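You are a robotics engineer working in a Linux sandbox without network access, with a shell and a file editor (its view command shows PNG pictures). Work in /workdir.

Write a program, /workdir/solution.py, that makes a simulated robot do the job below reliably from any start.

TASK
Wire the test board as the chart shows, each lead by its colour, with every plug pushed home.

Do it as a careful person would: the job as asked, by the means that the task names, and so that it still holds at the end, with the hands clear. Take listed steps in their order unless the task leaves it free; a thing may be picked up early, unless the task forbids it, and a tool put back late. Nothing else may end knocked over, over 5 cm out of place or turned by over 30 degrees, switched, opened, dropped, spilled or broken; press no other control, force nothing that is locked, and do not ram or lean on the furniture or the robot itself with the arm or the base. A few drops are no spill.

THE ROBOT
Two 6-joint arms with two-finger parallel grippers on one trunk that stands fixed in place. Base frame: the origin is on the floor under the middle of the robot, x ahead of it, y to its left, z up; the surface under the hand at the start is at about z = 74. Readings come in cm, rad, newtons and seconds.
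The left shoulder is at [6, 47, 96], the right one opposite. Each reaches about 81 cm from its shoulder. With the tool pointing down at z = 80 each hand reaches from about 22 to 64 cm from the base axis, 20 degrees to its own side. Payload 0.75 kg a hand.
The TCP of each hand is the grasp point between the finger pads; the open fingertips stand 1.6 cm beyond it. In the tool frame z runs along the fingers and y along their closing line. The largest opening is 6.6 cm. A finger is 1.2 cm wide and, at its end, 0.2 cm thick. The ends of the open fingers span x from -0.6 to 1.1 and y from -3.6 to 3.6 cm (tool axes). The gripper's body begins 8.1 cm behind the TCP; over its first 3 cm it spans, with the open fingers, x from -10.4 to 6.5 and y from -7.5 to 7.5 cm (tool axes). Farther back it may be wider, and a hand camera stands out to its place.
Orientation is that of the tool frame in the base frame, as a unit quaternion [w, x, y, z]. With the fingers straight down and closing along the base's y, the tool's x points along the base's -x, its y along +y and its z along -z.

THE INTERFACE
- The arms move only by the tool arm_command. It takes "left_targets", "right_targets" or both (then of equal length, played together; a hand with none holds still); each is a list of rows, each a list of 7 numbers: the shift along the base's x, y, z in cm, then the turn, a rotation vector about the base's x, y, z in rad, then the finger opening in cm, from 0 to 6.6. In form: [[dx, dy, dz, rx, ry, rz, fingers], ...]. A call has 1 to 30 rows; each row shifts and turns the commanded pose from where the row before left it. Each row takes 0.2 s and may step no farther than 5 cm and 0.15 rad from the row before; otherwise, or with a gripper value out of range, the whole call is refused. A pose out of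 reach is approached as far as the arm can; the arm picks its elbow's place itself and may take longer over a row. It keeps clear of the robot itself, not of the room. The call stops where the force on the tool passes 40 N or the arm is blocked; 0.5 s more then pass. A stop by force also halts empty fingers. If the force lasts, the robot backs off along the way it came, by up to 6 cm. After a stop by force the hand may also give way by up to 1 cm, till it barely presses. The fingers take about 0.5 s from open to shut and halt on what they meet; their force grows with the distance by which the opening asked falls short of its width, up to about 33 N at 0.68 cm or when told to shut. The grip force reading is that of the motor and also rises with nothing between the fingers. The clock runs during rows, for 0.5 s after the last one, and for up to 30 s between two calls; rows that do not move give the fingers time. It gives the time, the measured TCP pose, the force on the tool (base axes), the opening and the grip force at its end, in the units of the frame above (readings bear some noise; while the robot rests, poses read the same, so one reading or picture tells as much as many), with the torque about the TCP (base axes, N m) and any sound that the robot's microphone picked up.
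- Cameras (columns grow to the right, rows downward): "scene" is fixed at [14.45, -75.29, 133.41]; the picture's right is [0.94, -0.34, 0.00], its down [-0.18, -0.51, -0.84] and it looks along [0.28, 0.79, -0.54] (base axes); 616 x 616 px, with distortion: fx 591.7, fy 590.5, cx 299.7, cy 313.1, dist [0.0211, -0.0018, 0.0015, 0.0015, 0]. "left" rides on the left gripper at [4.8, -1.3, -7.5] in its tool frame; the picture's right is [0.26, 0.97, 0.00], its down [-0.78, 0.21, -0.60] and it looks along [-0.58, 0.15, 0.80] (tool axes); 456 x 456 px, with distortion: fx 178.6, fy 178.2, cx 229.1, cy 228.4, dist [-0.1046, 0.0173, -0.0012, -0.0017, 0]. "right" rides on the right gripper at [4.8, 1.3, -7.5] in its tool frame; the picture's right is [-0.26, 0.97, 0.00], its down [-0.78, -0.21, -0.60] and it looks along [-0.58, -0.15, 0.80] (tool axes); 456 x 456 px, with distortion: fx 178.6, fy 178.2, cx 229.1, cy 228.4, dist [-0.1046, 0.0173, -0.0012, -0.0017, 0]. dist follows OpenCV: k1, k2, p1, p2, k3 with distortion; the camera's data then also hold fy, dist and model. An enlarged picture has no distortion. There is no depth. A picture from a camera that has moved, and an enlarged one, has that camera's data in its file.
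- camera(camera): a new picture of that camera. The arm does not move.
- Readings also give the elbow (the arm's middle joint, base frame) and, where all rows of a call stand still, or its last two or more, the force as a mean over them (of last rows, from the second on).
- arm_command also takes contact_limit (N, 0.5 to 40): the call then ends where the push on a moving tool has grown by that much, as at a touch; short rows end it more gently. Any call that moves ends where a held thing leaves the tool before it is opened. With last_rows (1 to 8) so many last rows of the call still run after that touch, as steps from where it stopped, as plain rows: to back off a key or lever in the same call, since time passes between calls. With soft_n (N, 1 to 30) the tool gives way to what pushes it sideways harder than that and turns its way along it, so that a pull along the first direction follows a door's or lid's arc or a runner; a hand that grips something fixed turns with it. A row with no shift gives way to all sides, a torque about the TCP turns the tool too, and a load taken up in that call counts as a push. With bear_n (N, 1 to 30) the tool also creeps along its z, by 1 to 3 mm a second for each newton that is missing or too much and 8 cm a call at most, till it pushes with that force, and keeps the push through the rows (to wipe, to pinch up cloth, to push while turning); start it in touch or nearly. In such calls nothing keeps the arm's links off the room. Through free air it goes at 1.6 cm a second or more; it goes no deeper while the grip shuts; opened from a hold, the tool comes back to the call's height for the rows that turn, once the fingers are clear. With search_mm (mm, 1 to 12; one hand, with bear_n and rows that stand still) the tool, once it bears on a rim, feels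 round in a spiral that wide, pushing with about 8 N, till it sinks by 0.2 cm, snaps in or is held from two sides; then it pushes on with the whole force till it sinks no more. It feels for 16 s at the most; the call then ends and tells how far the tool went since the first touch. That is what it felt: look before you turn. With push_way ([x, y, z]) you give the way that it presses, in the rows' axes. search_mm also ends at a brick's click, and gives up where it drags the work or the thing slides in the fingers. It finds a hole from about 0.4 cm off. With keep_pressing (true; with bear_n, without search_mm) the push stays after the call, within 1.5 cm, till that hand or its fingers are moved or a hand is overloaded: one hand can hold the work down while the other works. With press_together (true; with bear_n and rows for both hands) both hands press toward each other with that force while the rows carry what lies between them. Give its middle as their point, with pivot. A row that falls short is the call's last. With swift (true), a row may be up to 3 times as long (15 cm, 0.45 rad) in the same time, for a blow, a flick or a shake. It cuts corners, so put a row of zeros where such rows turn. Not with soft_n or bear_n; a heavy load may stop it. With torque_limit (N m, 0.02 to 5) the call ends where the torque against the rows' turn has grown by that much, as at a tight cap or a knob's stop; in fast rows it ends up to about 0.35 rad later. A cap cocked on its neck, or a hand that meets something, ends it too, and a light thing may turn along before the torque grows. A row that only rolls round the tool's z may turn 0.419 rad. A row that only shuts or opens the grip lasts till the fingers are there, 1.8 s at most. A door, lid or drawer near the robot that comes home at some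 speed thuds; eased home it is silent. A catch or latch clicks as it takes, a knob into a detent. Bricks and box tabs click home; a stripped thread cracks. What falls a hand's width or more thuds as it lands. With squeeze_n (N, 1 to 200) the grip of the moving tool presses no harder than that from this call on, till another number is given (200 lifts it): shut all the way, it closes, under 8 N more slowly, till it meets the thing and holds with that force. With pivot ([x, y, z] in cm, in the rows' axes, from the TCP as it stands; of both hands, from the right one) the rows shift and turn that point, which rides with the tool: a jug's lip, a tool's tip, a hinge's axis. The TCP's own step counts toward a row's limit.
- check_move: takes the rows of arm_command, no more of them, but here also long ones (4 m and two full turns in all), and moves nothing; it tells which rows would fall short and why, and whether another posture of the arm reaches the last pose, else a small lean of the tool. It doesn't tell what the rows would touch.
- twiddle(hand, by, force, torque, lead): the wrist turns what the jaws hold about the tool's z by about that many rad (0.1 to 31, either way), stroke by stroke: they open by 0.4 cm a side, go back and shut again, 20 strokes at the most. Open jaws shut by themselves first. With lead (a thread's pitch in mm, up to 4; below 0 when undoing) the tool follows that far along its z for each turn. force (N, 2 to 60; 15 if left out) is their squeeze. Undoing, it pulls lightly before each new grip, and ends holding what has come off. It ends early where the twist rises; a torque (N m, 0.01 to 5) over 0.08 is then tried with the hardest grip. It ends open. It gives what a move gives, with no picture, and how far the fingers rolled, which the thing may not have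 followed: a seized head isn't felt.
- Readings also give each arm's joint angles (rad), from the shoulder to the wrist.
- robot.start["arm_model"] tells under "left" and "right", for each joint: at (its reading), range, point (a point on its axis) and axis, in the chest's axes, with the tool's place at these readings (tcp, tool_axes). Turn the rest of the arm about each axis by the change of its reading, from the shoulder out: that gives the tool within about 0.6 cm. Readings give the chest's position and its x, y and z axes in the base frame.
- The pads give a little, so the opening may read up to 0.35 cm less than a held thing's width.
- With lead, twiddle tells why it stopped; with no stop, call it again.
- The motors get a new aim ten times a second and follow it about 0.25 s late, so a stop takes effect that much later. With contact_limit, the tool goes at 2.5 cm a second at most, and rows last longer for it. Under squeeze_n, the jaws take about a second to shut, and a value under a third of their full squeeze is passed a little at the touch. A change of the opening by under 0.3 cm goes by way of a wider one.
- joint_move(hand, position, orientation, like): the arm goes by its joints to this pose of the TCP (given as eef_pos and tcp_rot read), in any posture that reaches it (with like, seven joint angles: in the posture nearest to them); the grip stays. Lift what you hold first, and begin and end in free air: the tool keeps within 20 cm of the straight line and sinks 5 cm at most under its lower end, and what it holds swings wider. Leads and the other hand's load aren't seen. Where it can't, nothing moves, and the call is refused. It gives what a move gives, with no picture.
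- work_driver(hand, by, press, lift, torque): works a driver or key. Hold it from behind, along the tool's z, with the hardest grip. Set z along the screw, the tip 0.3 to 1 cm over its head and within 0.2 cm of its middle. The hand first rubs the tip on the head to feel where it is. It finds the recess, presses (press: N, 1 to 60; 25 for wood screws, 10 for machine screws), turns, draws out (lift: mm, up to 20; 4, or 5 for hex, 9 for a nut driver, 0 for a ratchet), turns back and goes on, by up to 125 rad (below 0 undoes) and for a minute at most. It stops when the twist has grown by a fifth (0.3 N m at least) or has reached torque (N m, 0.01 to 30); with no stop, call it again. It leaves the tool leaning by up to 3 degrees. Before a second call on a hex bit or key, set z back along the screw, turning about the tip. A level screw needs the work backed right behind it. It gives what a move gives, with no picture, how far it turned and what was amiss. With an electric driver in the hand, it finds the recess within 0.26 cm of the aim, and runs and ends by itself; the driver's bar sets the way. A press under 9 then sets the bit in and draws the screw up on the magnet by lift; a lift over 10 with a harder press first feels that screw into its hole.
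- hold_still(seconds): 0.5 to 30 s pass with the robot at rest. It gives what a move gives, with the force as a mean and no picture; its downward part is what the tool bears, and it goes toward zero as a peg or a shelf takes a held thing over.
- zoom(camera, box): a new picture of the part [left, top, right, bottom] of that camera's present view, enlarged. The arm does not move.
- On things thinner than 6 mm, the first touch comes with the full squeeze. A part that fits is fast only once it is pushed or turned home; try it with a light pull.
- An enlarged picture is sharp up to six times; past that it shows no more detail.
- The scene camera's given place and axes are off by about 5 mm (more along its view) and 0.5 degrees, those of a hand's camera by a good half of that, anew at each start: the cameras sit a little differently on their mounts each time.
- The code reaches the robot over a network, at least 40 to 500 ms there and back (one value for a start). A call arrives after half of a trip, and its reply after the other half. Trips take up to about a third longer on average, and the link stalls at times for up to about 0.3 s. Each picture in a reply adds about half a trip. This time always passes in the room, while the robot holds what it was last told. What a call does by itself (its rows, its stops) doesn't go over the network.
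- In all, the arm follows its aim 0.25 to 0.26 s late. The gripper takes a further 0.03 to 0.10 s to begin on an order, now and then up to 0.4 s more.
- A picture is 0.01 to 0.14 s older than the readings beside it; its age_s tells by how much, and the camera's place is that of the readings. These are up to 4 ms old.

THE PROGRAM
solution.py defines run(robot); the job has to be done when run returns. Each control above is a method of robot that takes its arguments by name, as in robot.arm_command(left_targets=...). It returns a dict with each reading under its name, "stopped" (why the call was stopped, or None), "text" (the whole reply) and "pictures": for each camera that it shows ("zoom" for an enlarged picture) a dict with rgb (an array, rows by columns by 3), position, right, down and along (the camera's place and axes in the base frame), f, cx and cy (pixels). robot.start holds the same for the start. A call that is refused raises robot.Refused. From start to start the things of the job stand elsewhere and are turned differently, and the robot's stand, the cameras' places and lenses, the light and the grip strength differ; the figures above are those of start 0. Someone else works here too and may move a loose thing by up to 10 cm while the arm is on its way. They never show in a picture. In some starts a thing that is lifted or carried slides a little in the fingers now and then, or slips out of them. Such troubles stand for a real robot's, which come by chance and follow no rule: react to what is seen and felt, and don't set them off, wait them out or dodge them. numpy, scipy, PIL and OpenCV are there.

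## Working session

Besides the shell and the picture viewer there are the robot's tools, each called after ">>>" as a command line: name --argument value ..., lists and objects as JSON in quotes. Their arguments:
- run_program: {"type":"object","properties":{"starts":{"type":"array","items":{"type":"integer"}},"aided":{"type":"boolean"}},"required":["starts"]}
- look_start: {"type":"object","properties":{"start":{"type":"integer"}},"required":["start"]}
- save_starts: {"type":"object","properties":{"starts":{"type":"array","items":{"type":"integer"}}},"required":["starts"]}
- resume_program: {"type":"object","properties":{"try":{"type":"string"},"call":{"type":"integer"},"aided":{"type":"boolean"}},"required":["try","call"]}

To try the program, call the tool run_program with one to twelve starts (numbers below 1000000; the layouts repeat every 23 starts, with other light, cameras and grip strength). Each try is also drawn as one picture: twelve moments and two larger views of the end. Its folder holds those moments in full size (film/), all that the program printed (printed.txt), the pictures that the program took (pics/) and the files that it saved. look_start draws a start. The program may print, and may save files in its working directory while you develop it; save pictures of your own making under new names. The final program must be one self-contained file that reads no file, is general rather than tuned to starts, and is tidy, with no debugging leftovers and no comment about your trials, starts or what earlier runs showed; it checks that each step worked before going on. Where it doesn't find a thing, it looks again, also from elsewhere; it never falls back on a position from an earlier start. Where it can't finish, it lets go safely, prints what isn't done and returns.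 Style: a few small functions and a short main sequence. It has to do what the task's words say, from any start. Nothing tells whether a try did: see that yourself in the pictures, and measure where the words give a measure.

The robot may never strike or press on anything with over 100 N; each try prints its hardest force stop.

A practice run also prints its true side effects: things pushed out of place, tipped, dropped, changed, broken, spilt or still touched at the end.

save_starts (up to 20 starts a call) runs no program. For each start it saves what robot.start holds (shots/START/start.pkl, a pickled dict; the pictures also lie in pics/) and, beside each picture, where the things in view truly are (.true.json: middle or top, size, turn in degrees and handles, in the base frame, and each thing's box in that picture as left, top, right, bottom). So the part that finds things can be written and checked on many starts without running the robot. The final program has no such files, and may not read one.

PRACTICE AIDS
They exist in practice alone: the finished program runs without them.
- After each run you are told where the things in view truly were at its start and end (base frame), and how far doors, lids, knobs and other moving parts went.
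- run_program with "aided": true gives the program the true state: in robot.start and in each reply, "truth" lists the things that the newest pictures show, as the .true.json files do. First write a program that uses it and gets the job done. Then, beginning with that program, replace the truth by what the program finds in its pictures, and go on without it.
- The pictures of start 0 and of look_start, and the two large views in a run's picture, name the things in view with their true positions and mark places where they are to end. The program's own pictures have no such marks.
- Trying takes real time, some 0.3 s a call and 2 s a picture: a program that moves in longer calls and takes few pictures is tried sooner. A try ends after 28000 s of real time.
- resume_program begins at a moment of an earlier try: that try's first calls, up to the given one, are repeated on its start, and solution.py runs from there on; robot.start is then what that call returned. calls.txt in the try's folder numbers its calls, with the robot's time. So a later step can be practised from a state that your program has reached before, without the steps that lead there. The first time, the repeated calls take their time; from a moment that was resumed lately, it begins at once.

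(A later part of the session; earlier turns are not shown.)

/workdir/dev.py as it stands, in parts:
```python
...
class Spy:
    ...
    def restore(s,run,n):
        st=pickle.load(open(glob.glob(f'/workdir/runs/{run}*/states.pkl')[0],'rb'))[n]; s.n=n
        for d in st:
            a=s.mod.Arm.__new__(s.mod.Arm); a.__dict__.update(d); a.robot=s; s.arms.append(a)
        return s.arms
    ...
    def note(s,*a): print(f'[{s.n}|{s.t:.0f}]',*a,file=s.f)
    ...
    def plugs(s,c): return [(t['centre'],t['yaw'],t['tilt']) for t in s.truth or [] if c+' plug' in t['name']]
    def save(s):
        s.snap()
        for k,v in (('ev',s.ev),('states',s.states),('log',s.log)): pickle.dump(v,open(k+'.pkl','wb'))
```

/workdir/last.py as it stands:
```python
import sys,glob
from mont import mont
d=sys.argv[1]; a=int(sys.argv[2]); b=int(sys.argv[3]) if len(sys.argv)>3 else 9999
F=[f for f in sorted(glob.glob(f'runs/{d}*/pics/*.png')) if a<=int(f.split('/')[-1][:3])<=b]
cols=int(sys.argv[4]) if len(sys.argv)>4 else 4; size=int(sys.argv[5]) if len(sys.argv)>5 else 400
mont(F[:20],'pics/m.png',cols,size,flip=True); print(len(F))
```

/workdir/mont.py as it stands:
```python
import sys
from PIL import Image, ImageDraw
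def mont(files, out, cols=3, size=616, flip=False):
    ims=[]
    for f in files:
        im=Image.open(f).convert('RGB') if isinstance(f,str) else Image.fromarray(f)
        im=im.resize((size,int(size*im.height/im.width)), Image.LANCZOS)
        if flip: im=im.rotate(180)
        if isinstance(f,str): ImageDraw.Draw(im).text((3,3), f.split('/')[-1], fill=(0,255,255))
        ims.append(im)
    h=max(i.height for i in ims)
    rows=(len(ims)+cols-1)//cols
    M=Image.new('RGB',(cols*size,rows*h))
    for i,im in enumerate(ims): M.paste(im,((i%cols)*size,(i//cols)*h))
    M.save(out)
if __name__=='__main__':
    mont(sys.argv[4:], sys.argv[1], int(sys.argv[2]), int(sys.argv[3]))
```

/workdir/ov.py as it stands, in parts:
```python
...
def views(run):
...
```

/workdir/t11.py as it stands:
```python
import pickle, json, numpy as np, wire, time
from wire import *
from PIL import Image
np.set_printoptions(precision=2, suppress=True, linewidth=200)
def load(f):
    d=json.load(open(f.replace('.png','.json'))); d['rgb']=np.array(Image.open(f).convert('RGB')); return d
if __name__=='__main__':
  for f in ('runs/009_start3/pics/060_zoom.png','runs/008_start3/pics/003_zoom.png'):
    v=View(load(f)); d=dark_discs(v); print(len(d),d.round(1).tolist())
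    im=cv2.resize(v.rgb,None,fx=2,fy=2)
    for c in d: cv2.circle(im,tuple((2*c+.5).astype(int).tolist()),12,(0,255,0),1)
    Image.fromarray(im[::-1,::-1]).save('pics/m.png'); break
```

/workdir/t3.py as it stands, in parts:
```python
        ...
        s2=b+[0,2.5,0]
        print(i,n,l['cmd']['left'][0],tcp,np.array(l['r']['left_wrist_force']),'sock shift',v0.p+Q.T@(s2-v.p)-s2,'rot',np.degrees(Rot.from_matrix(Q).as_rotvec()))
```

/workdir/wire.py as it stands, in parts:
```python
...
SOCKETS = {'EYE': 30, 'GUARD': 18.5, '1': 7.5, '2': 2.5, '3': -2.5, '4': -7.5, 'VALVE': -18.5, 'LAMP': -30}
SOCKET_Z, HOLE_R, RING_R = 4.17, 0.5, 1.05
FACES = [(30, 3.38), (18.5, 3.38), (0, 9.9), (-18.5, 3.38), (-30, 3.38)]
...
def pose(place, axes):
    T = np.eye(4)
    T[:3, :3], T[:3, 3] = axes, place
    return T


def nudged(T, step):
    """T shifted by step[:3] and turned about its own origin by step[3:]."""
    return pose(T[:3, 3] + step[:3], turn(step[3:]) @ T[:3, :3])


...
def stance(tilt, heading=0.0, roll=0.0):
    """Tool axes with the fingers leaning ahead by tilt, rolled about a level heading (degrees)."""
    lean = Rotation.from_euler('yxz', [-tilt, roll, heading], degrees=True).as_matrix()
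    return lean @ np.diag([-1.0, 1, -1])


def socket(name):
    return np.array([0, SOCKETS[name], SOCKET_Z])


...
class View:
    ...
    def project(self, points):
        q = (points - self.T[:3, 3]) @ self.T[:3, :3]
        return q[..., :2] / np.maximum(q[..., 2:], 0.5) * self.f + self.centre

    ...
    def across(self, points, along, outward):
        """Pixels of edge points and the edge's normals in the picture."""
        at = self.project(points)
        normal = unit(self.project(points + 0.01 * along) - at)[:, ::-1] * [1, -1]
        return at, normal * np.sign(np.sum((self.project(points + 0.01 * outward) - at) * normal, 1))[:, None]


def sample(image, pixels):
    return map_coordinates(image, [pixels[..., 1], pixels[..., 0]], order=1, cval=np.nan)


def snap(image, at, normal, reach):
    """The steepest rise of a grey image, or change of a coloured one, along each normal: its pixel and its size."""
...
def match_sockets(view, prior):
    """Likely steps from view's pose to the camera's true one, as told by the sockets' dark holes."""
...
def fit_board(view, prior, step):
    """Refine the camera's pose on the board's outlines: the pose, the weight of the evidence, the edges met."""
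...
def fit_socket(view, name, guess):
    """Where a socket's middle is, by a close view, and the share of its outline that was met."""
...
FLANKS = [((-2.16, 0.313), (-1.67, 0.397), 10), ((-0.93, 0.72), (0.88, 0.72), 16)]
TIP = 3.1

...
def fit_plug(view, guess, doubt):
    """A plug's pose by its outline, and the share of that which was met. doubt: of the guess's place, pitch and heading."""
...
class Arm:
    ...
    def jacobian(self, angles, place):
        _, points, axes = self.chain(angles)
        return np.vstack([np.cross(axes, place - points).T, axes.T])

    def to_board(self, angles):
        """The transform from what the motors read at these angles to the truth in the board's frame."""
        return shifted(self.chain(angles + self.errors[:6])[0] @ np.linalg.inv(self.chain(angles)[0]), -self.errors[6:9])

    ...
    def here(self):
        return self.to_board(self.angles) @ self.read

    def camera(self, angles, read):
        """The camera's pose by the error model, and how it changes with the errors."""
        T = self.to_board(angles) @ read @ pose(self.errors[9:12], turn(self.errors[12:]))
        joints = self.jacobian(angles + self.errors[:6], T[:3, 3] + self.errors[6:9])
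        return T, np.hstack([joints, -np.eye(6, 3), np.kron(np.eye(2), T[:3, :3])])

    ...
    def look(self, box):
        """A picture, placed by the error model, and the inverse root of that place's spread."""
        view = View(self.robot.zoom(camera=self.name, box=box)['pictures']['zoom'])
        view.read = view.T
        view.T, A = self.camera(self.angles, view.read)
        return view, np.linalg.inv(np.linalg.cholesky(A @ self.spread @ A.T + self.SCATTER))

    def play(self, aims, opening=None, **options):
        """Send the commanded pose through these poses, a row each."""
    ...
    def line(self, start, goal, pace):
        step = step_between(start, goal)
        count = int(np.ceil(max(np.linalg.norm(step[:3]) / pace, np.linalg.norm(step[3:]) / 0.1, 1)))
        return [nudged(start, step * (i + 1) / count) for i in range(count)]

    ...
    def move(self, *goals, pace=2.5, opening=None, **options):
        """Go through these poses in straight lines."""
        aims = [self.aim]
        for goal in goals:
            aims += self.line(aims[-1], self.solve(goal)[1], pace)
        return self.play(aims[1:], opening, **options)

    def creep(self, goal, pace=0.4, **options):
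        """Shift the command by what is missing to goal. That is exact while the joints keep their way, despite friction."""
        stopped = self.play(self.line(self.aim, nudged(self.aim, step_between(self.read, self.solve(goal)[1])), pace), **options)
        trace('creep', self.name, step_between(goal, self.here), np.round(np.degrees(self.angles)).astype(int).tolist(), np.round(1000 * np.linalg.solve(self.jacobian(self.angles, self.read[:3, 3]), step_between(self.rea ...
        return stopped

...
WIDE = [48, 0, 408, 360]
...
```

View /workdir/pics/m.png

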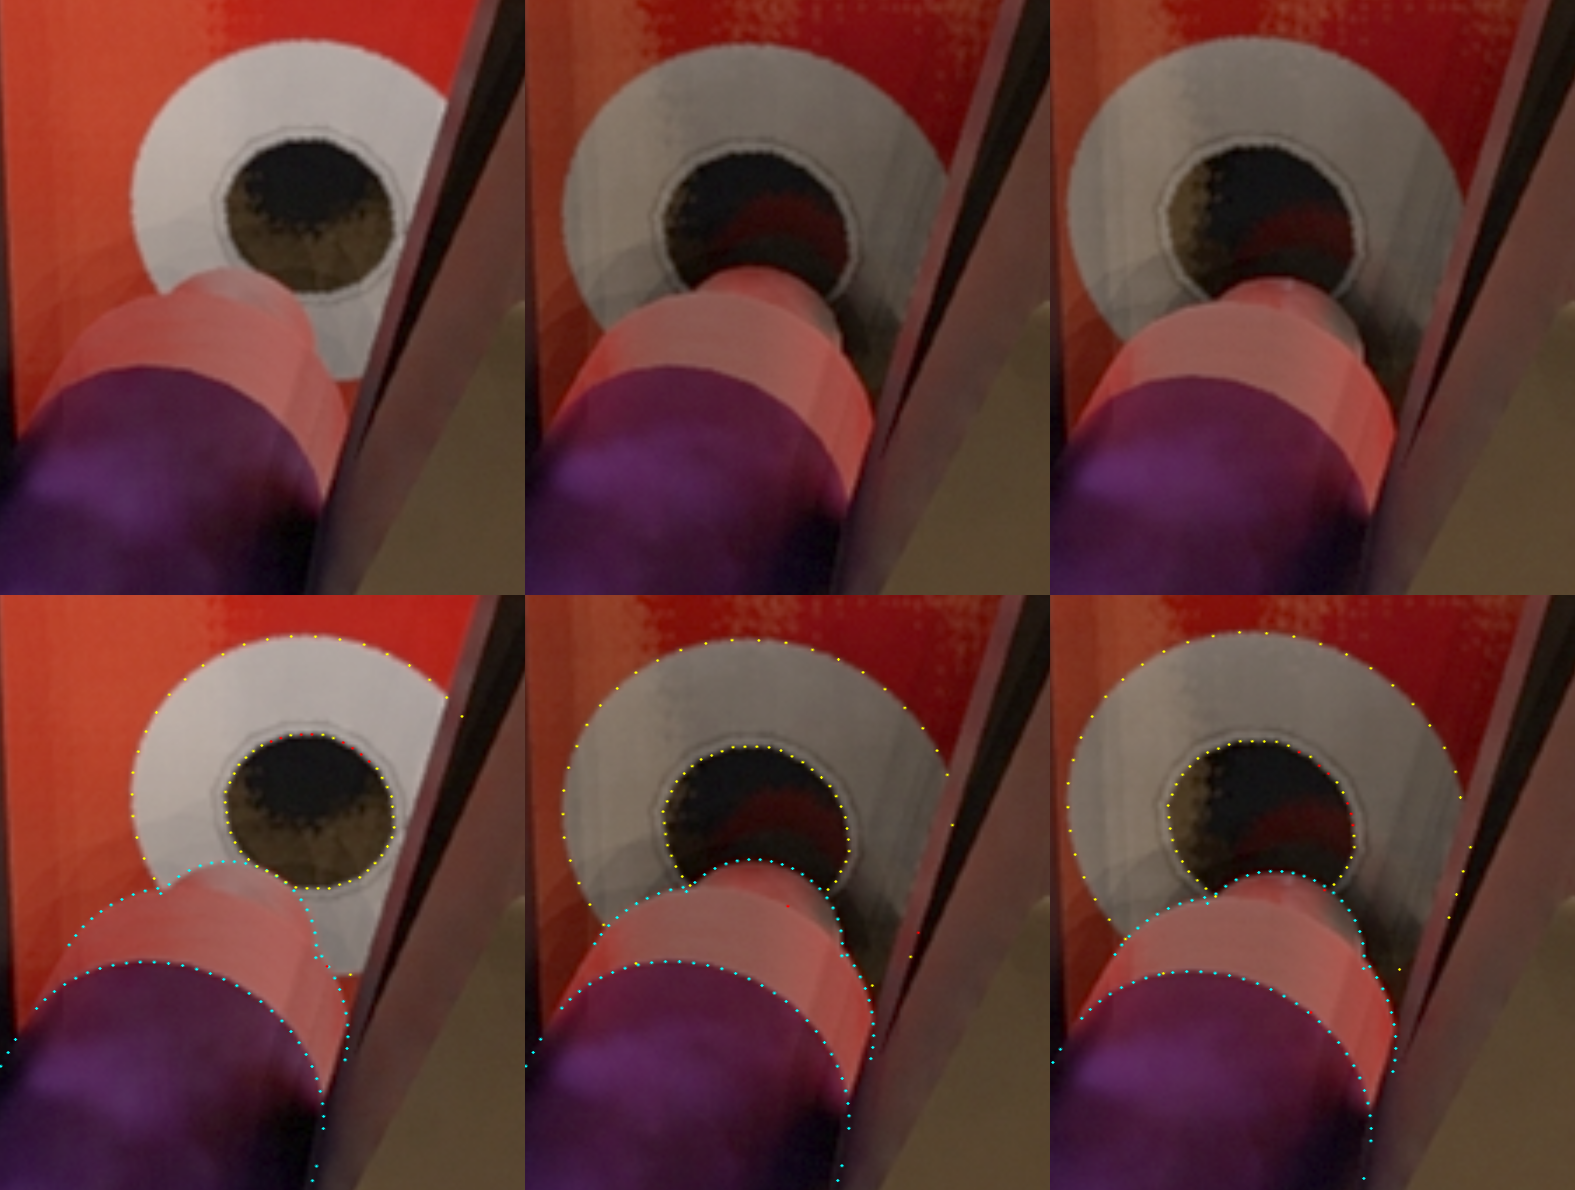

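```bash
cd /workdir; sed -n '88,104p' runs/012_start3/calls.txt | tr '\n' ';'; cat > solution.py <<'E'
import sys; sys.path.insert(0,'/workdir')
import wire, dev
from wire import *
def run(robot):
    robot=dev.Spy(robot,wire)
    try: main(robot)
    finally: robot.save()
K=np.array([145,195,500,77,115,30])*100.
def main(robot):
    L,R=robot.restore('012',101); A=L; name='GUARD'
    held=pose([0.5,0,1],stance(30).T); hole=socket(name)+[.2,.12,.22]; BOX=[168,135,288,255]
    def see():
        nonlocal held
        v,_=A.look(BOX); T,sh=fit_plug(v,A.here@held,[.3,.2,.2,.05,.02]); held=np.linalg.inv(A.here)@T
        robot.zoom(camera='scene',box=[150,245,240,335])
    tip=lambda: (A.here@held)[:3]@[TIP,0,0,1]-hole
    def rep(*a): robot.note(*a,'tip',tip(),'F',A.reply['left_wrist_force'],A.gap,robot.plugs('purple')[-1:])
    see(); rep()
    way=A.to_board(A.angles)[:3,:3].T@X
    A.play([A.aim]*3,bear_n=15,search_mm=4,push_way=way.tolist()); rep(); see(); rep()
    robot.camera(camera='scene')
E
```

```text
88 107.4 s zoom;89 109.6 s arm_command;90 110.8 s arm_command;91 110.8 s zoom;92 110.9 s zoom;93 112.7 s arm_command;94 114.6 s arm_command;95 114.6 s zoom;96 116.3 s arm_command;97 116.4 s zoom;98 117.9 s arm_command;99 118.0 s zoom;100 119.7 s arm_command;101 120.6 s arm_command;102 121.8 s arm_command;103 121.9 s zoom;104 123.1 s arm_command;
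```

>>> resume_program --try "012_start3" --call 101 --aided true

```text
start 3: the program crashed; ended at 121 s after 2 calls; force stops 0; side effects: purple lead b is still touched; picture: runs/013_start3/film.png
truly, at the start (base frame, cm): green lead middle [29.5, -14.2, 74.3]; green plug middle [37.5, -3.6, 74.7], turned -56.0 degrees; green plug middle [42.3, -10.8, 74.7], turned -56.0 degrees; purple lead middle [30.6, 26.0, 74.3]; purple plug middle [43.0, 30.6, 74.7], turned -89.0 degrees; purple plug middle [43.2, 22.0, 74.7], turned -89.0 degrees; white lead middle [33.3, -30.6, 74.3]; white plug middle [45.5, -25.5, 74.7], turned -86.0 degrees; white plug middle [46.1, -34.1, 74.7], turned -86.0 degrees; orange lead middle [31.3, 4.9, 74.3]; orange plug middle [42.8, 11.5, 74.7], turned -79.0 degrees; orange plug middle [44.3, 3.0, 74.7], turned -79.0 degrees; wiring chart middle [71.3, -9.2, 90.3], turned -88.0 degrees
truly, at the end (base frame, cm): green lead middle [29.4, -14.2, 74.3]; green plug middle [37.5, -3.6, 74.7], turned -56.0 degrees; green plug middle [42.0, -11.0, 74.7], turned -55.0 degrees; purple lead middle [35.6, 19.5, 75.2]; purple plug middle [43.3, 30.7, 74.7], turned -67.0 degrees; purple plug middle [50.8, 15.6, 78.3], turned -90.0 degrees; white lead middle [33.1, -30.8, 74.3]; white plug middle [45.1, -25.7, 74.7], turned -86.0 degrees; white plug middle [46.1, -34.1, 74.7], turned -86.0 degrees; orange lead middle [31.3, 5.1, 74.3]; orange plug middle [42.7, 11.5, 74.7], turned -81.0 degrees; orange plug middle [44.3, 3.0, 74.7], turned -79.0 degrees; wiring chart middle [71.3, -9.2, 90.3], turned -88.0 degrees
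Traceback (most recent call last):
  File "solution.py", line 6, in run
    try: main(robot)
         ~~~~^^^^^^^
  File "solution.py", line 18, in main
    see(); rep()
           ~~~^^
  File "solution.py", line 17, in rep
    def rep(*a): robot.note(*a,'tip',tip(),'F',A.reply['left_wrist_force'],A.gap,robot.plugs('purple')[-1:])
                                               ^^^^^^^
AttributeError: 'Arm' object has no attribute 'reply'
```

```bash
cd /workdir; sed -i "s/a.robot=s; s.arms.append(a)/a.robot=s; a.reply=[l for l in pickle.load(open(glob.glob(f'\/workdir\/runs\/{run}*\/log.pkl')[0],'rb')) if l[0]<=n and l[1]=='arm_command'][-1][3]; s.arms.append(a)/" dev.py; sed -i 's/box=\[150,245,240,335\]/box=[285,236,365,316]/' solution.py
```

```text
(no output)
```

>>> resume_program --try "012_start3" --call 101 --aided true

```text
start 3: the program ran to its end; ended at 139 s after 6 calls; force stops 0; side effects: purple lead b is still touched; picture: runs/014_start3/film.png
truly, at the start (base frame, cm): green lead middle [29.5, -14.2, 74.3]; green plug middle [37.5, -3.6, 74.7], turned -56.0 degrees; green plug middle [42.3, -10.8, 74.7], turned -56.0 degrees; purple lead middle [30.6, 26.0, 74.3]; purple plug middle [43.0, 30.6, 74.7], turned -89.0 degrees; purple plug middle [43.2, 22.0, 74.7], turned -89.0 degrees; white lead middle [33.3, -30.6, 74.3]; white plug middle [45.5, -25.5, 74.7], turned -86.0 degrees; white plug middle [46.1, -34.1, 74.7], turned -86.0 degrees; orange lead middle [31.3, 4.9, 74.3]; orange plug middle [42.8, 11.5, 74.7], turned -79.0 degrees; orange plug middle [44.3, 3.0, 74.7], turned -79.0 degrees; wiring chart middle [71.3, -9.2, 90.3], turned -88.0 degrees
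truly, at the end (base frame, cm): green lead middle [29.4, -14.2, 74.3]; green plug middle [37.5, -3.6, 74.7], turned -56.0 degrees; green plug middle [42.0, -11.0, 74.7], turned -55.0 degrees; purple lead middle [36.4, 18.7, 75.7]; purple plug middle [43.4, 30.8, 74.7], turned -61.0 degrees; purple plug middle [51.5, 15.4, 78.8], turned -88.0 degrees; white lead middle [33.1, -30.8, 74.3]; white plug middle [45.1, -25.7, 74.7], turned -86.0 degrees; white plug middle [46.1, -34.1, 74.7], turned -86.0 degrees; orange lead middle [31.3, 5.1, 74.3]; orange plug middle [42.7, 11.5, 74.7], turned -81.0 degrees; orange plug middle [44.3, 3.0, 74.7], turned -79.0 degrees; wiring chart middle [71.3, -9.2, 90.3], turned -88.0 degrees
```

```bash
cd /workdir; cut -c1-600 runs/014_start3/notes.txt; python3 - <<'E'
import glob
from PIL import Image
F=sorted(glob.glob('runs/014*/pics/*zoom.png'))[-4:]
ims=[Image.open(f).convert('RGB').resize((700,700),Image.LANCZOS) for f in F]
m=Image.new('RGB',(1400,1400))
for i,im in enumerate(ims): m.paste(im.rotate(180) if i%2==0 else im,(700*(i%2),700*(i//2)))
m.save('pics/m.png')
E
```

```text
[103|0] tip [-0.18  0.07  0.02] F [-5.8, 6.2, 2.7] 1.36 [([50.8, 15.6, 78.3], -90.0, 90)]
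[104|138]   call 104 left {'bear_n': np.int64(15), 'search_mm': np.int64(4), 'push_way': array([ 0.99, -0.11,  0.06])} F [-1.1, 0.3, 1.6] gap 1.38 stopped in row 3 (left hand): it sank and bears again, or is held from two sides; the commanded pose is now the measured one ['the left tool went since the first touch: [1.0, -0.05, 0.79]']
[104|138] tip [ 0.77 -0.13  0.35] F [-1.1, 0.3, 1.6] 1.38 [([51.5, 15.4, 78.9], -88.0, 82)]
[106|138] tip [ 0.46 -0.09  0.22] F [-1.1, 0.3, 1.6] 1.38 [([51.5, 15.4, 78.8], -88.0, 82)]
```

View /workdir/pics/m.png

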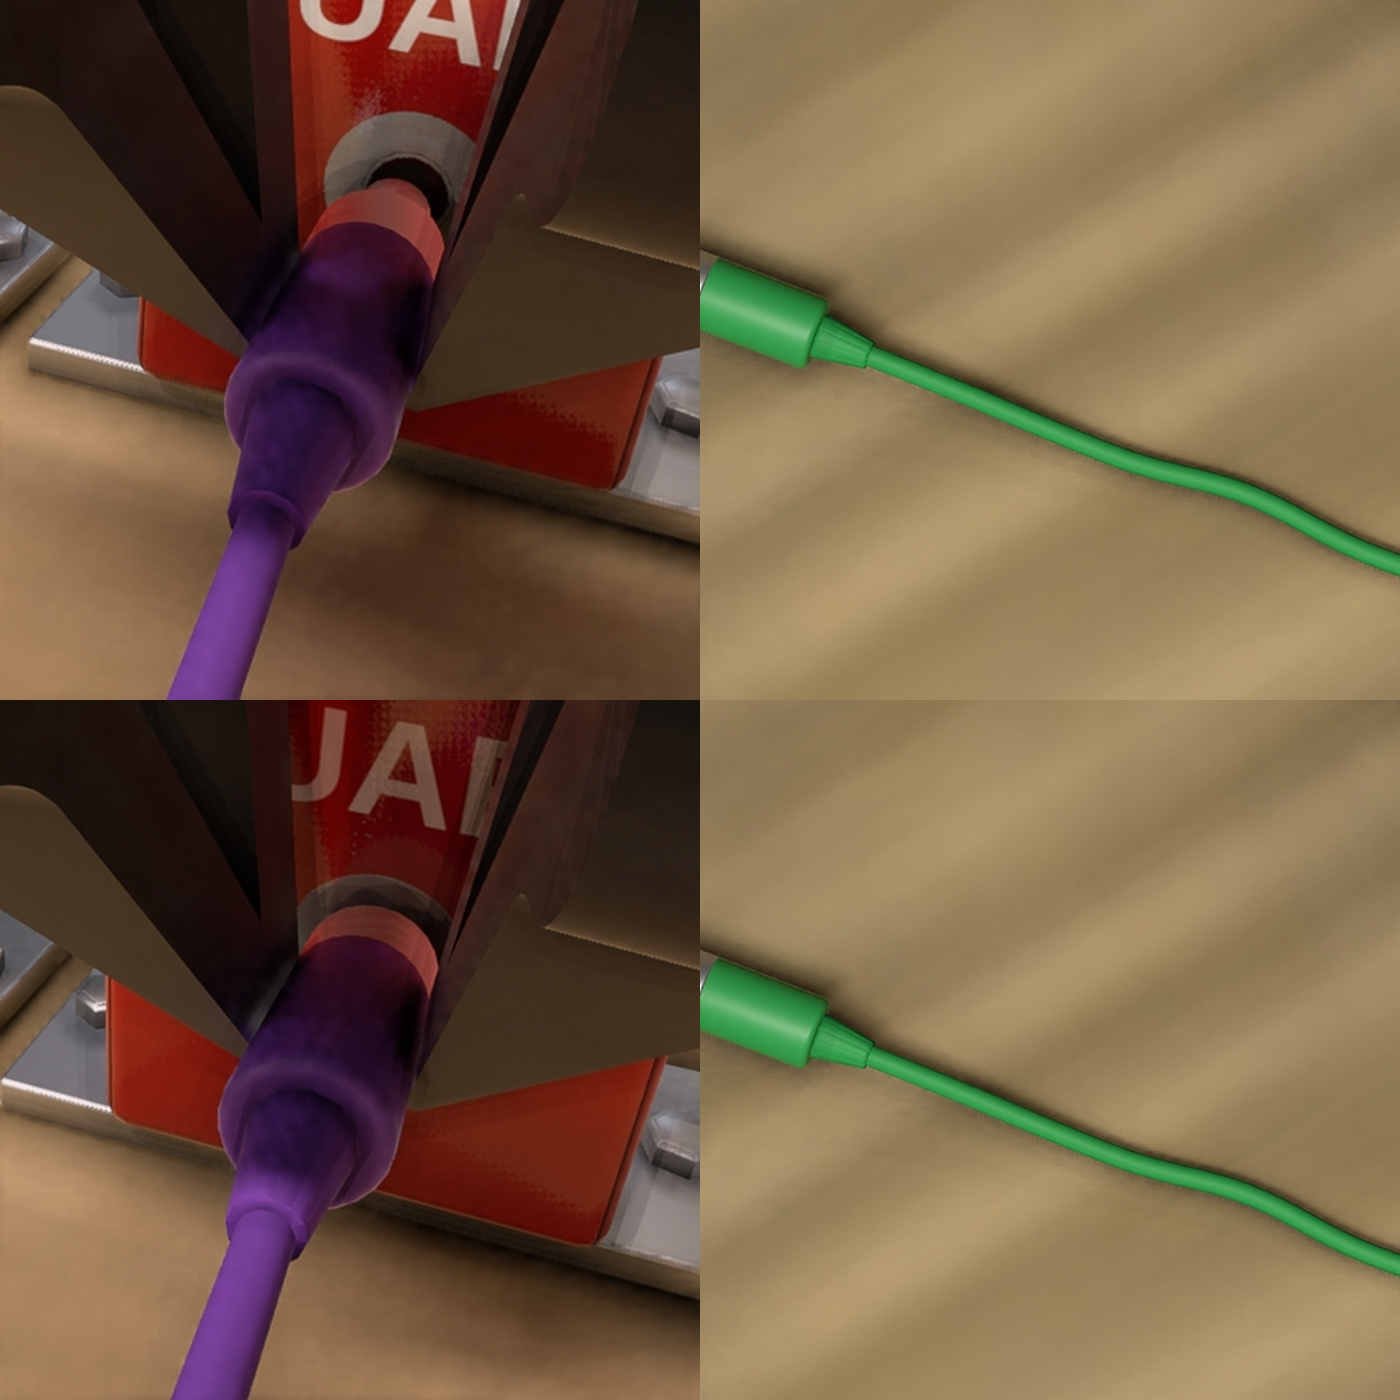

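```bash
cd /workdir; sed -i 's/^TIP = 3.1/TIP = 2.65/; s/SOCKET_Z, HOLE_R, RING_R = 4.17, 0.5, 1.05/SOCKET_Z, HOLE_R, RING_R = 4.17, 0.457, 1.0/' wire.py; cat > solution.py <<'E'
import sys; sys.path.insert(0,'/workdir')
import wire, dev
from wire import *
def run(robot):
    robot=dev.Spy(robot,wire)
    try: main(robot)
    finally: robot.save()
K=np.array([145,195,500,77,115,30])*100.
def main(robot):
    L,R=robot.restore('010',91); A=L; name='GUARD'
    held=pose([0.5,0,1],stance(30).T); hole=socket(name)+[-.3,.1,.4]; BOX=[168,135,288,255]
    v,_=A.look(BOX); T,sh=fit_plug(v,A.here@held,[.4,.3,.3,.05,.02]); held=np.linalg.inv(A.here)@T
    at=lambda b,up=0: pose(hole+[-TIP-b,0,up],np.eye(3))@np.linalg.inv(held)
    tip=lambda: (A.here@held)[:3]@[TIP,0,0,1]-hole
    def rep(*a): robot.note(*a,'tip',tip(),'F',A.reply['left_wrist_force'],A.gap,robot.plugs('purple')[-1:])
    A.move(at(4.5,1))
    for b in (3.2,2.2,1.3):
        A.creep(at(b)); v,_=A.look(BOX)
        T,sh=fit_plug(v,A.here@held,[.1,.1,.1,.02,.01]); held=np.linalg.inv(A.here)@T
        hole,sh2=fit_socket(v,name,hole); rep(round(sh,2),round(sh2,2),hole-socket(name))
    for b in (0.7,0.25,-0.2): A.creep(at(b),pace=0.15); rep()
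    A.look(BOX)
    way=A.to_board(A.angles)[:3,:3].T@X
    for i in range(9):
        J=A.jacobian(A.angles,A.read[:3,3]); d=J@(J.T@np.r_[2.5*way,0,0,0]/K)
        if i:
            went=(A.read[:3,3]-before[:3,3])@way; d[:3]+=went*way
        before=A.read
        A.play(A.line(A.aim,nudged(A.aim,d),0.2)); rep()
        if i%2: A.look(BOX)
        if A.reply['left_wrist_force'][0]<-28: break
E
```

```text
(no output)
```

>>> resume_program --try "010_start3" --call 91 --aided true

```text
start 3: the program ran to its end; ended at 133 s after 25 calls; force stops 0; side effects: purple lead b is still touched; picture: runs/015_start3/film.png
truly, at the start (base frame, cm): green lead middle [29.5, -14.2, 74.3]; green plug middle [37.5, -3.6, 74.7], turned -56.0 degrees; green plug middle [42.3, -10.8, 74.7], turned -56.0 degrees; purple lead middle [30.6, 26.0, 74.3]; purple plug middle [43.0, 30.6, 74.7], turned -89.0 degrees; purple plug middle [43.2, 22.0, 74.7], turned -89.0 degrees; white lead middle [33.3, -30.6, 74.3]; white plug middle [45.5, -25.5, 74.7], turned -86.0 degrees; white plug middle [46.1, -34.1, 74.7], turned -86.0 degrees; orange lead middle [31.3, 4.9, 74.3]; orange plug middle [42.8, 11.5, 74.7], turned -79.0 degrees; orange plug middle [44.3, 3.0, 74.7], turned -79.0 degrees; wiring chart middle [71.3, -9.2, 90.3], turned -88.0 degrees
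truly, at the end (base frame, cm): green lead middle [29.4, -14.2, 74.3]; green plug middle [37.5, -3.6, 74.7], turned -56.0 degrees; green plug middle [42.0, -11.0, 74.7], turned -55.0 degrees; purple lead middle [36.5, 18.9, 75.4]; purple plug middle [43.3, 30.7, 74.7], turned -63.0 degrees; purple plug middle [51.9, 15.5, 78.6], turned -90.0 degrees; white lead middle [33.1, -30.8, 74.3]; white plug middle [45.1, -25.7, 74.7], turned -86.0 degrees; white plug middle [46.1, -34.1, 74.7], turned -86.0 degrees; orange lead middle [31.3, 5.1, 74.3]; orange plug middle [42.7, 11.5, 74.7], turned -81.0 degrees; orange plug middle [44.3, 3.0, 74.7], turned -79.0 degrees; wiring chart middle [71.3, -9.2, 90.3], turned -88.0 degrees
```

```bash
cd /workdir; cut -c1-190 runs/015_start3/notes.txt;  python3 last.py 015 114 940 4 400
```

```text
[94|115] creep left [-0.02 -0.23 -0.03 -0.34  0.25 -0.14] [48, 35, 98, -45, 29, 78] [3, 20, -27, -6, 21, 6]
[95|115] 0.79 0.99 [-0.6   0.07  0.5 ] tip [-2.89 -0.24 -0.14] F [-4.6, 5.5, 1.8] 1.37 [([47.7, 15.2, 78.5], -90.0, 89)]
[96|116] creep left [-0.05  0.01 -0.07  0.52  0.02 -0.15] [47, 36, 96, -45, 30, 76] [0, 18, -25, -3, 14, 8]
[97|116] 0.82 0.83 [-0.58  0.08  0.52] tip [-2.3  -0.   -0.09] F [-5.4, 5.8, 2.6] 1.37 [([48.3, 15.5, 78.5], -90.0, 90)]
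[98|118] creep left [0.02 0.06 0.06 0.14 0.24 0.13] [46, 36, 95, -45, 30, 75] [2, 19, -22, -13, 7, 18]
[99|118] 0.8 0.65 [-0.53  0.06  0.52] tip [-1.34  0.08  0.04] F [-6.5, 5.2, 2.1] 1.37 [([49.3, 15.6, 78.7], -90.0, 90)]
[100|120] creep left [ 0.05 -0.11 -0.06 -0.24 -0.05 -0.29] [46, 37, 93, -43, 30, 73] [3, 17, -22, -14, 15, 22]
[100|120] tip [-0.65 -0.13 -0.06] F [-7.0, 6.0, 2.1] 1.37 [([50.0, 15.4, 78.6], -90.0, 90)]
[101|121] creep left [-0.   -0.02  0.02 -0.17 -0.1   0.17] [45, 38, 92, -43, 31, 73] [2, 17, -23, -11, 17, 14]
[101|121] tip [-0.25 -0.02  0.02] F [-5.8, 6.3, 2.4] 1.37 [([50.4, 15.5, 78.6], -90.0, 90)]
[102|122] creep left [-0.02  0.03  0.01  0.08 -0.33 -0.01] [45, 38, 92, -43, 31, 72] [1, 19, -28, 3, 20, 1]
[102|122] tip [0.19 0.03 0.03] F [-6.2, 6.8, 1.8] 1.37 [([50.8, 15.5, 78.6], -90.0, 90)]
[104|123] tip [ 0.25  0.   -0.02] F [-8.1, 5.4, 1.7] 1.37 [([50.9, 15.5, 78.6], -91.0, 88)]
[105|124] tip [ 0.28  0.02 -0.01] F [-7.8, 4.2, 0.6] 1.37 [([50.9, 15.5, 78.6], -90.0, 88)]
[107|125] tip [0.39 0.04 0.  ] F [-6.8, 0.7, 0.7] 1.37 [([51.1, 15.5, 78.6], -90.0, 88)]
[108|127] tip [0.58 0.02 0.01] F [-12.5, 6.6, -1.2] 1.37 [([51.3, 15.5, 78.6], -90.0, 88)]
[110|128] tip [0.7  0.02 0.01] F [-13.1, 2.0, -0.5] 1.37 [([51.4, 15.5, 78.6], -90.0, 88)]
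[111|129] tip [0.83 0.04 0.  ] F [-19.0, 7.4, -0.4] 1.37 [([51.5, 15.5, 78.6], -90.0, 88)]
[113|130] tip [ 1.05  0.05 -0.02] F [-16.5, 3.0, -1.0] 1.37 [([51.7, 15.5, 78.6], -90.0, 88)]
[114|131]   call 114 left {} F [-24.7, 8.8, 0.4] gap 1.37 None ['heard: snap']
[114|131] tip [ 1.25  0.03 -0.03] F [-24.7, 8.8, 0.4] 1.37 [([51.9, 15.5, 78.6], -90.0, 88)]
[116|133] tip [ 1.28  0.03 -0.04] F [-32.2, 10.4, 2.4] 1.37 [([51.9, 15.5, 78.6], -90.0, 88)]
8
```

View /workdir/pics/m.png

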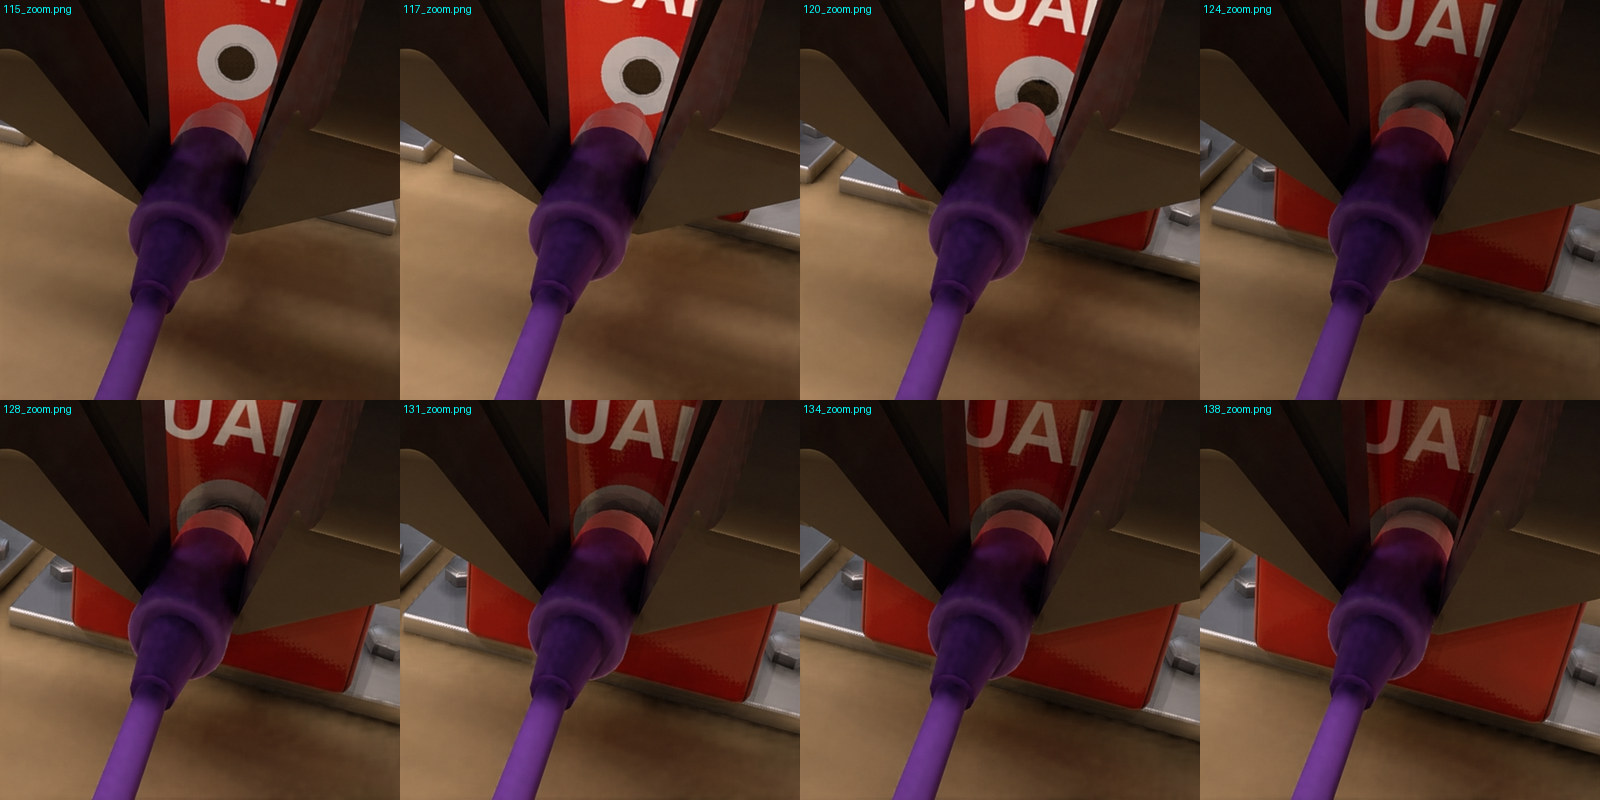

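```bash
cd /workdir; python3 - <<'E'
import pickle
for l in pickle.load(open('runs/015_start3/log.pkl','rb')):
    if l[0]==114: print({k:v for k,v in l[3].items() if not k.startswith(('left','right','chest','truth','text'))})
E
cat > t19.py <<'E'
from t11 import *
from ov import *
from scipy.sparse import lil_matrix
from scipy.optimize._numdiff import approx_derivative, group_columns
V=views('010'); W=[]
for n,v in V.items():
    if list(v.box)==WIDE:
        st=np.zeros(6) if v.arm.sightings else match_sockets(v,v.prior)[0]
        T,_,met=fit_board(v,v.prior,st); W.append(v.at(T))
names='hole ring ringx holex half halfj bottom bottomj sidex sidexj bias y30 y18 y7'.split()
def model(S,eye):
    hole,ring,ringx,holex,half,halfj,bottom,bottomj,sidex,sidexj,bias,y30,y18,y7=S
    ys={30:y30,18.5:y18,7.5:y7,2.5:y7/3}; P,w=[],[]
    a=np.linspace(0,2*np.pi,24,endpoint=False); out=np.c_[0*a,np.cos(a),np.sin(a)]
    for name,y in SOCKETS.items():
        c=np.array([0,np.sign(y)*ys[abs(y)],4.17]); P+=list(c+hole*out+[holex,0,0]); w+=list(out)
        if not name.isdigit(): P+=list(c+ring*out+[ringx,0,0]); w+=list(-out)
    for m,h0 in FACES:
        sg=-1 if m==0 else 1; h=halfj if m==0 else half; c=np.sign(m)*ys[abs(m)] if m else 0
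        for y in np.arange(0.6-h0,h0-.5,.4): P.append([0,c+y,bottomj if m==0 else bottom]); w.append(-sg*Z)
        for side in (-1,1):
            if side*(m+side*h0-eye[1])>-1:
                for z in np.arange(1.2,7.8,.4): P.append([sidexj if m==0 else sidex,c+side*h,z]); w.append(side*sg*Y)
    return np.array(P),np.array(w)
S=np.array([.48,1.02,0,0,3.38,9.9,.53,.53,.1,.1,0,30,18.5,7.5]); N=len(S); S0=S.copy()
sig=np.array([.1,.1,1e-4,.03,.3,.3,1,1,.5,.5,.5,1e-4,.3,.1])
for it in range(3):
    obs=[]
    for v in W:
        grey=cv2.GaussianBlur(v.rgb.min(2).astype(np.float32),(0,0),0.7); P,w=model(S,v.T[:3,3]); at,nm=v.across(P,np.cross(X,w),w)
        f,r=snap(grey,at,nm,2); obs.append((f,nm,r>4+.08*np.nan_to_num(sample(grey,f),nan=1e4)))
    def parts(x):
        return [np.arcsinh((np.sum((v.at(nudged(v.T,x[N+6*k:N+6*k+6])).project(model(x[:N],v.T[:3,3])[0])-f)*nm,1)+x[10])[ok]/.25) for k,(v,(f,nm,ok)) in enumerate(zip(W,obs))]
    res=lambda x:np.concatenate(parts(x)+[(x[:N]-S0)/sig])
    x=np.r_[S,np.zeros(6*len(W))]; L=np.cumsum([0]+[len(p) for p in parts(x)]); sp=lil_matrix((L[-1]+N,len(x))); sp[:,:N]=1
    for k in range(len(W)): sp[L[k]:L[k+1],N+6*k:N+6*k+6]=1
    g=group_columns(sp)
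    for _ in range(5):
        J=approx_derivative(res,x,method='2-point',abs_step=1e-6,sparsity=(sp,g)).toarray(); x=x-np.linalg.lstsq(J,res(x),rcond=None)[0]*0.7
    S=x[:N]; sd=np.sqrt(np.diag(np.linalg.inv(J.T@J)))
    print((res(x)**2).mean().round(3),L[-1],' '.join(f'{n}={a:.3f}({b:.3f})' for n,a,b in zip(names,S,sd)))
    for k,v in enumerate(W): v.T=nudged(v.T,x[N+6*k:N+6*k+6])
E
time python3 t19.py
```

```text
{'stopped': None, 't': 131.4, 'heard': 'snap'}
0.618 4932 hole=0.486(0.003) ring=1.043(0.003) ringx=-0.000(0.000) holex=-0.031(0.002) half=3.461(0.004) halfj=9.741(0.007) bottom=0.172(0.008) bottomj=0.589(0.006) sidex=0.254(0.006) sidexj=-0.004(0.008) bias=-0.136(0.022) y30=30.000(0.000) y18=18.496(0.005) y7=7.501(0.003)
0.647 5139 hole=0.495(0.003) ring=1.036(0.003) ringx=-0.000(0.000) holex=-0.031(0.002) half=3.473(0.004) halfj=9.725(0.006) bottom=0.092(0.007) bottomj=0.600(0.006) sidex=0.271(0.006) sidexj=-0.007(0.008) bias=-0.200(0.022) y30=30.000(0.000) y18=18.491(0.005) y7=7.500(0.003)
0.64 5139 hole=0.495(0.003) ring=1.035(0.003) ringx=-0.000(0.000) holex=-0.031(0.002) half=3.473(0.004) halfj=9.725(0.006) bottom=0.087(0.007) bottomj=0.604(0.006) sidex=0.272(0.006) sidexj=-0.006(0.008) bias=-0.206(0.022) y30=30.000(0.000) y18=18.492(0.005) y7=7.500(0.003)
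real	0m23.611s
user	0m19.597s
sys	0m0.327s
```

```bash
cd /workdir; ls runs/015_start3/film; python3 - <<'E'
from PIL import Image
im=Image.open('runs/015_start3/film.png'); print(im.size)
w,h=im.size; im.crop((0,int(h*0.55),w,h)).save('pics/m.png')
E
```

```text
00_111s.png
01_111s.png
02_118s.png
03_118s.png
04_118s.png
05_124s.png
06_124s.png
07_131s.png
08_131s.png
09_131s.png
10_133s.png
11_133s.png
(1280, 1000)
```

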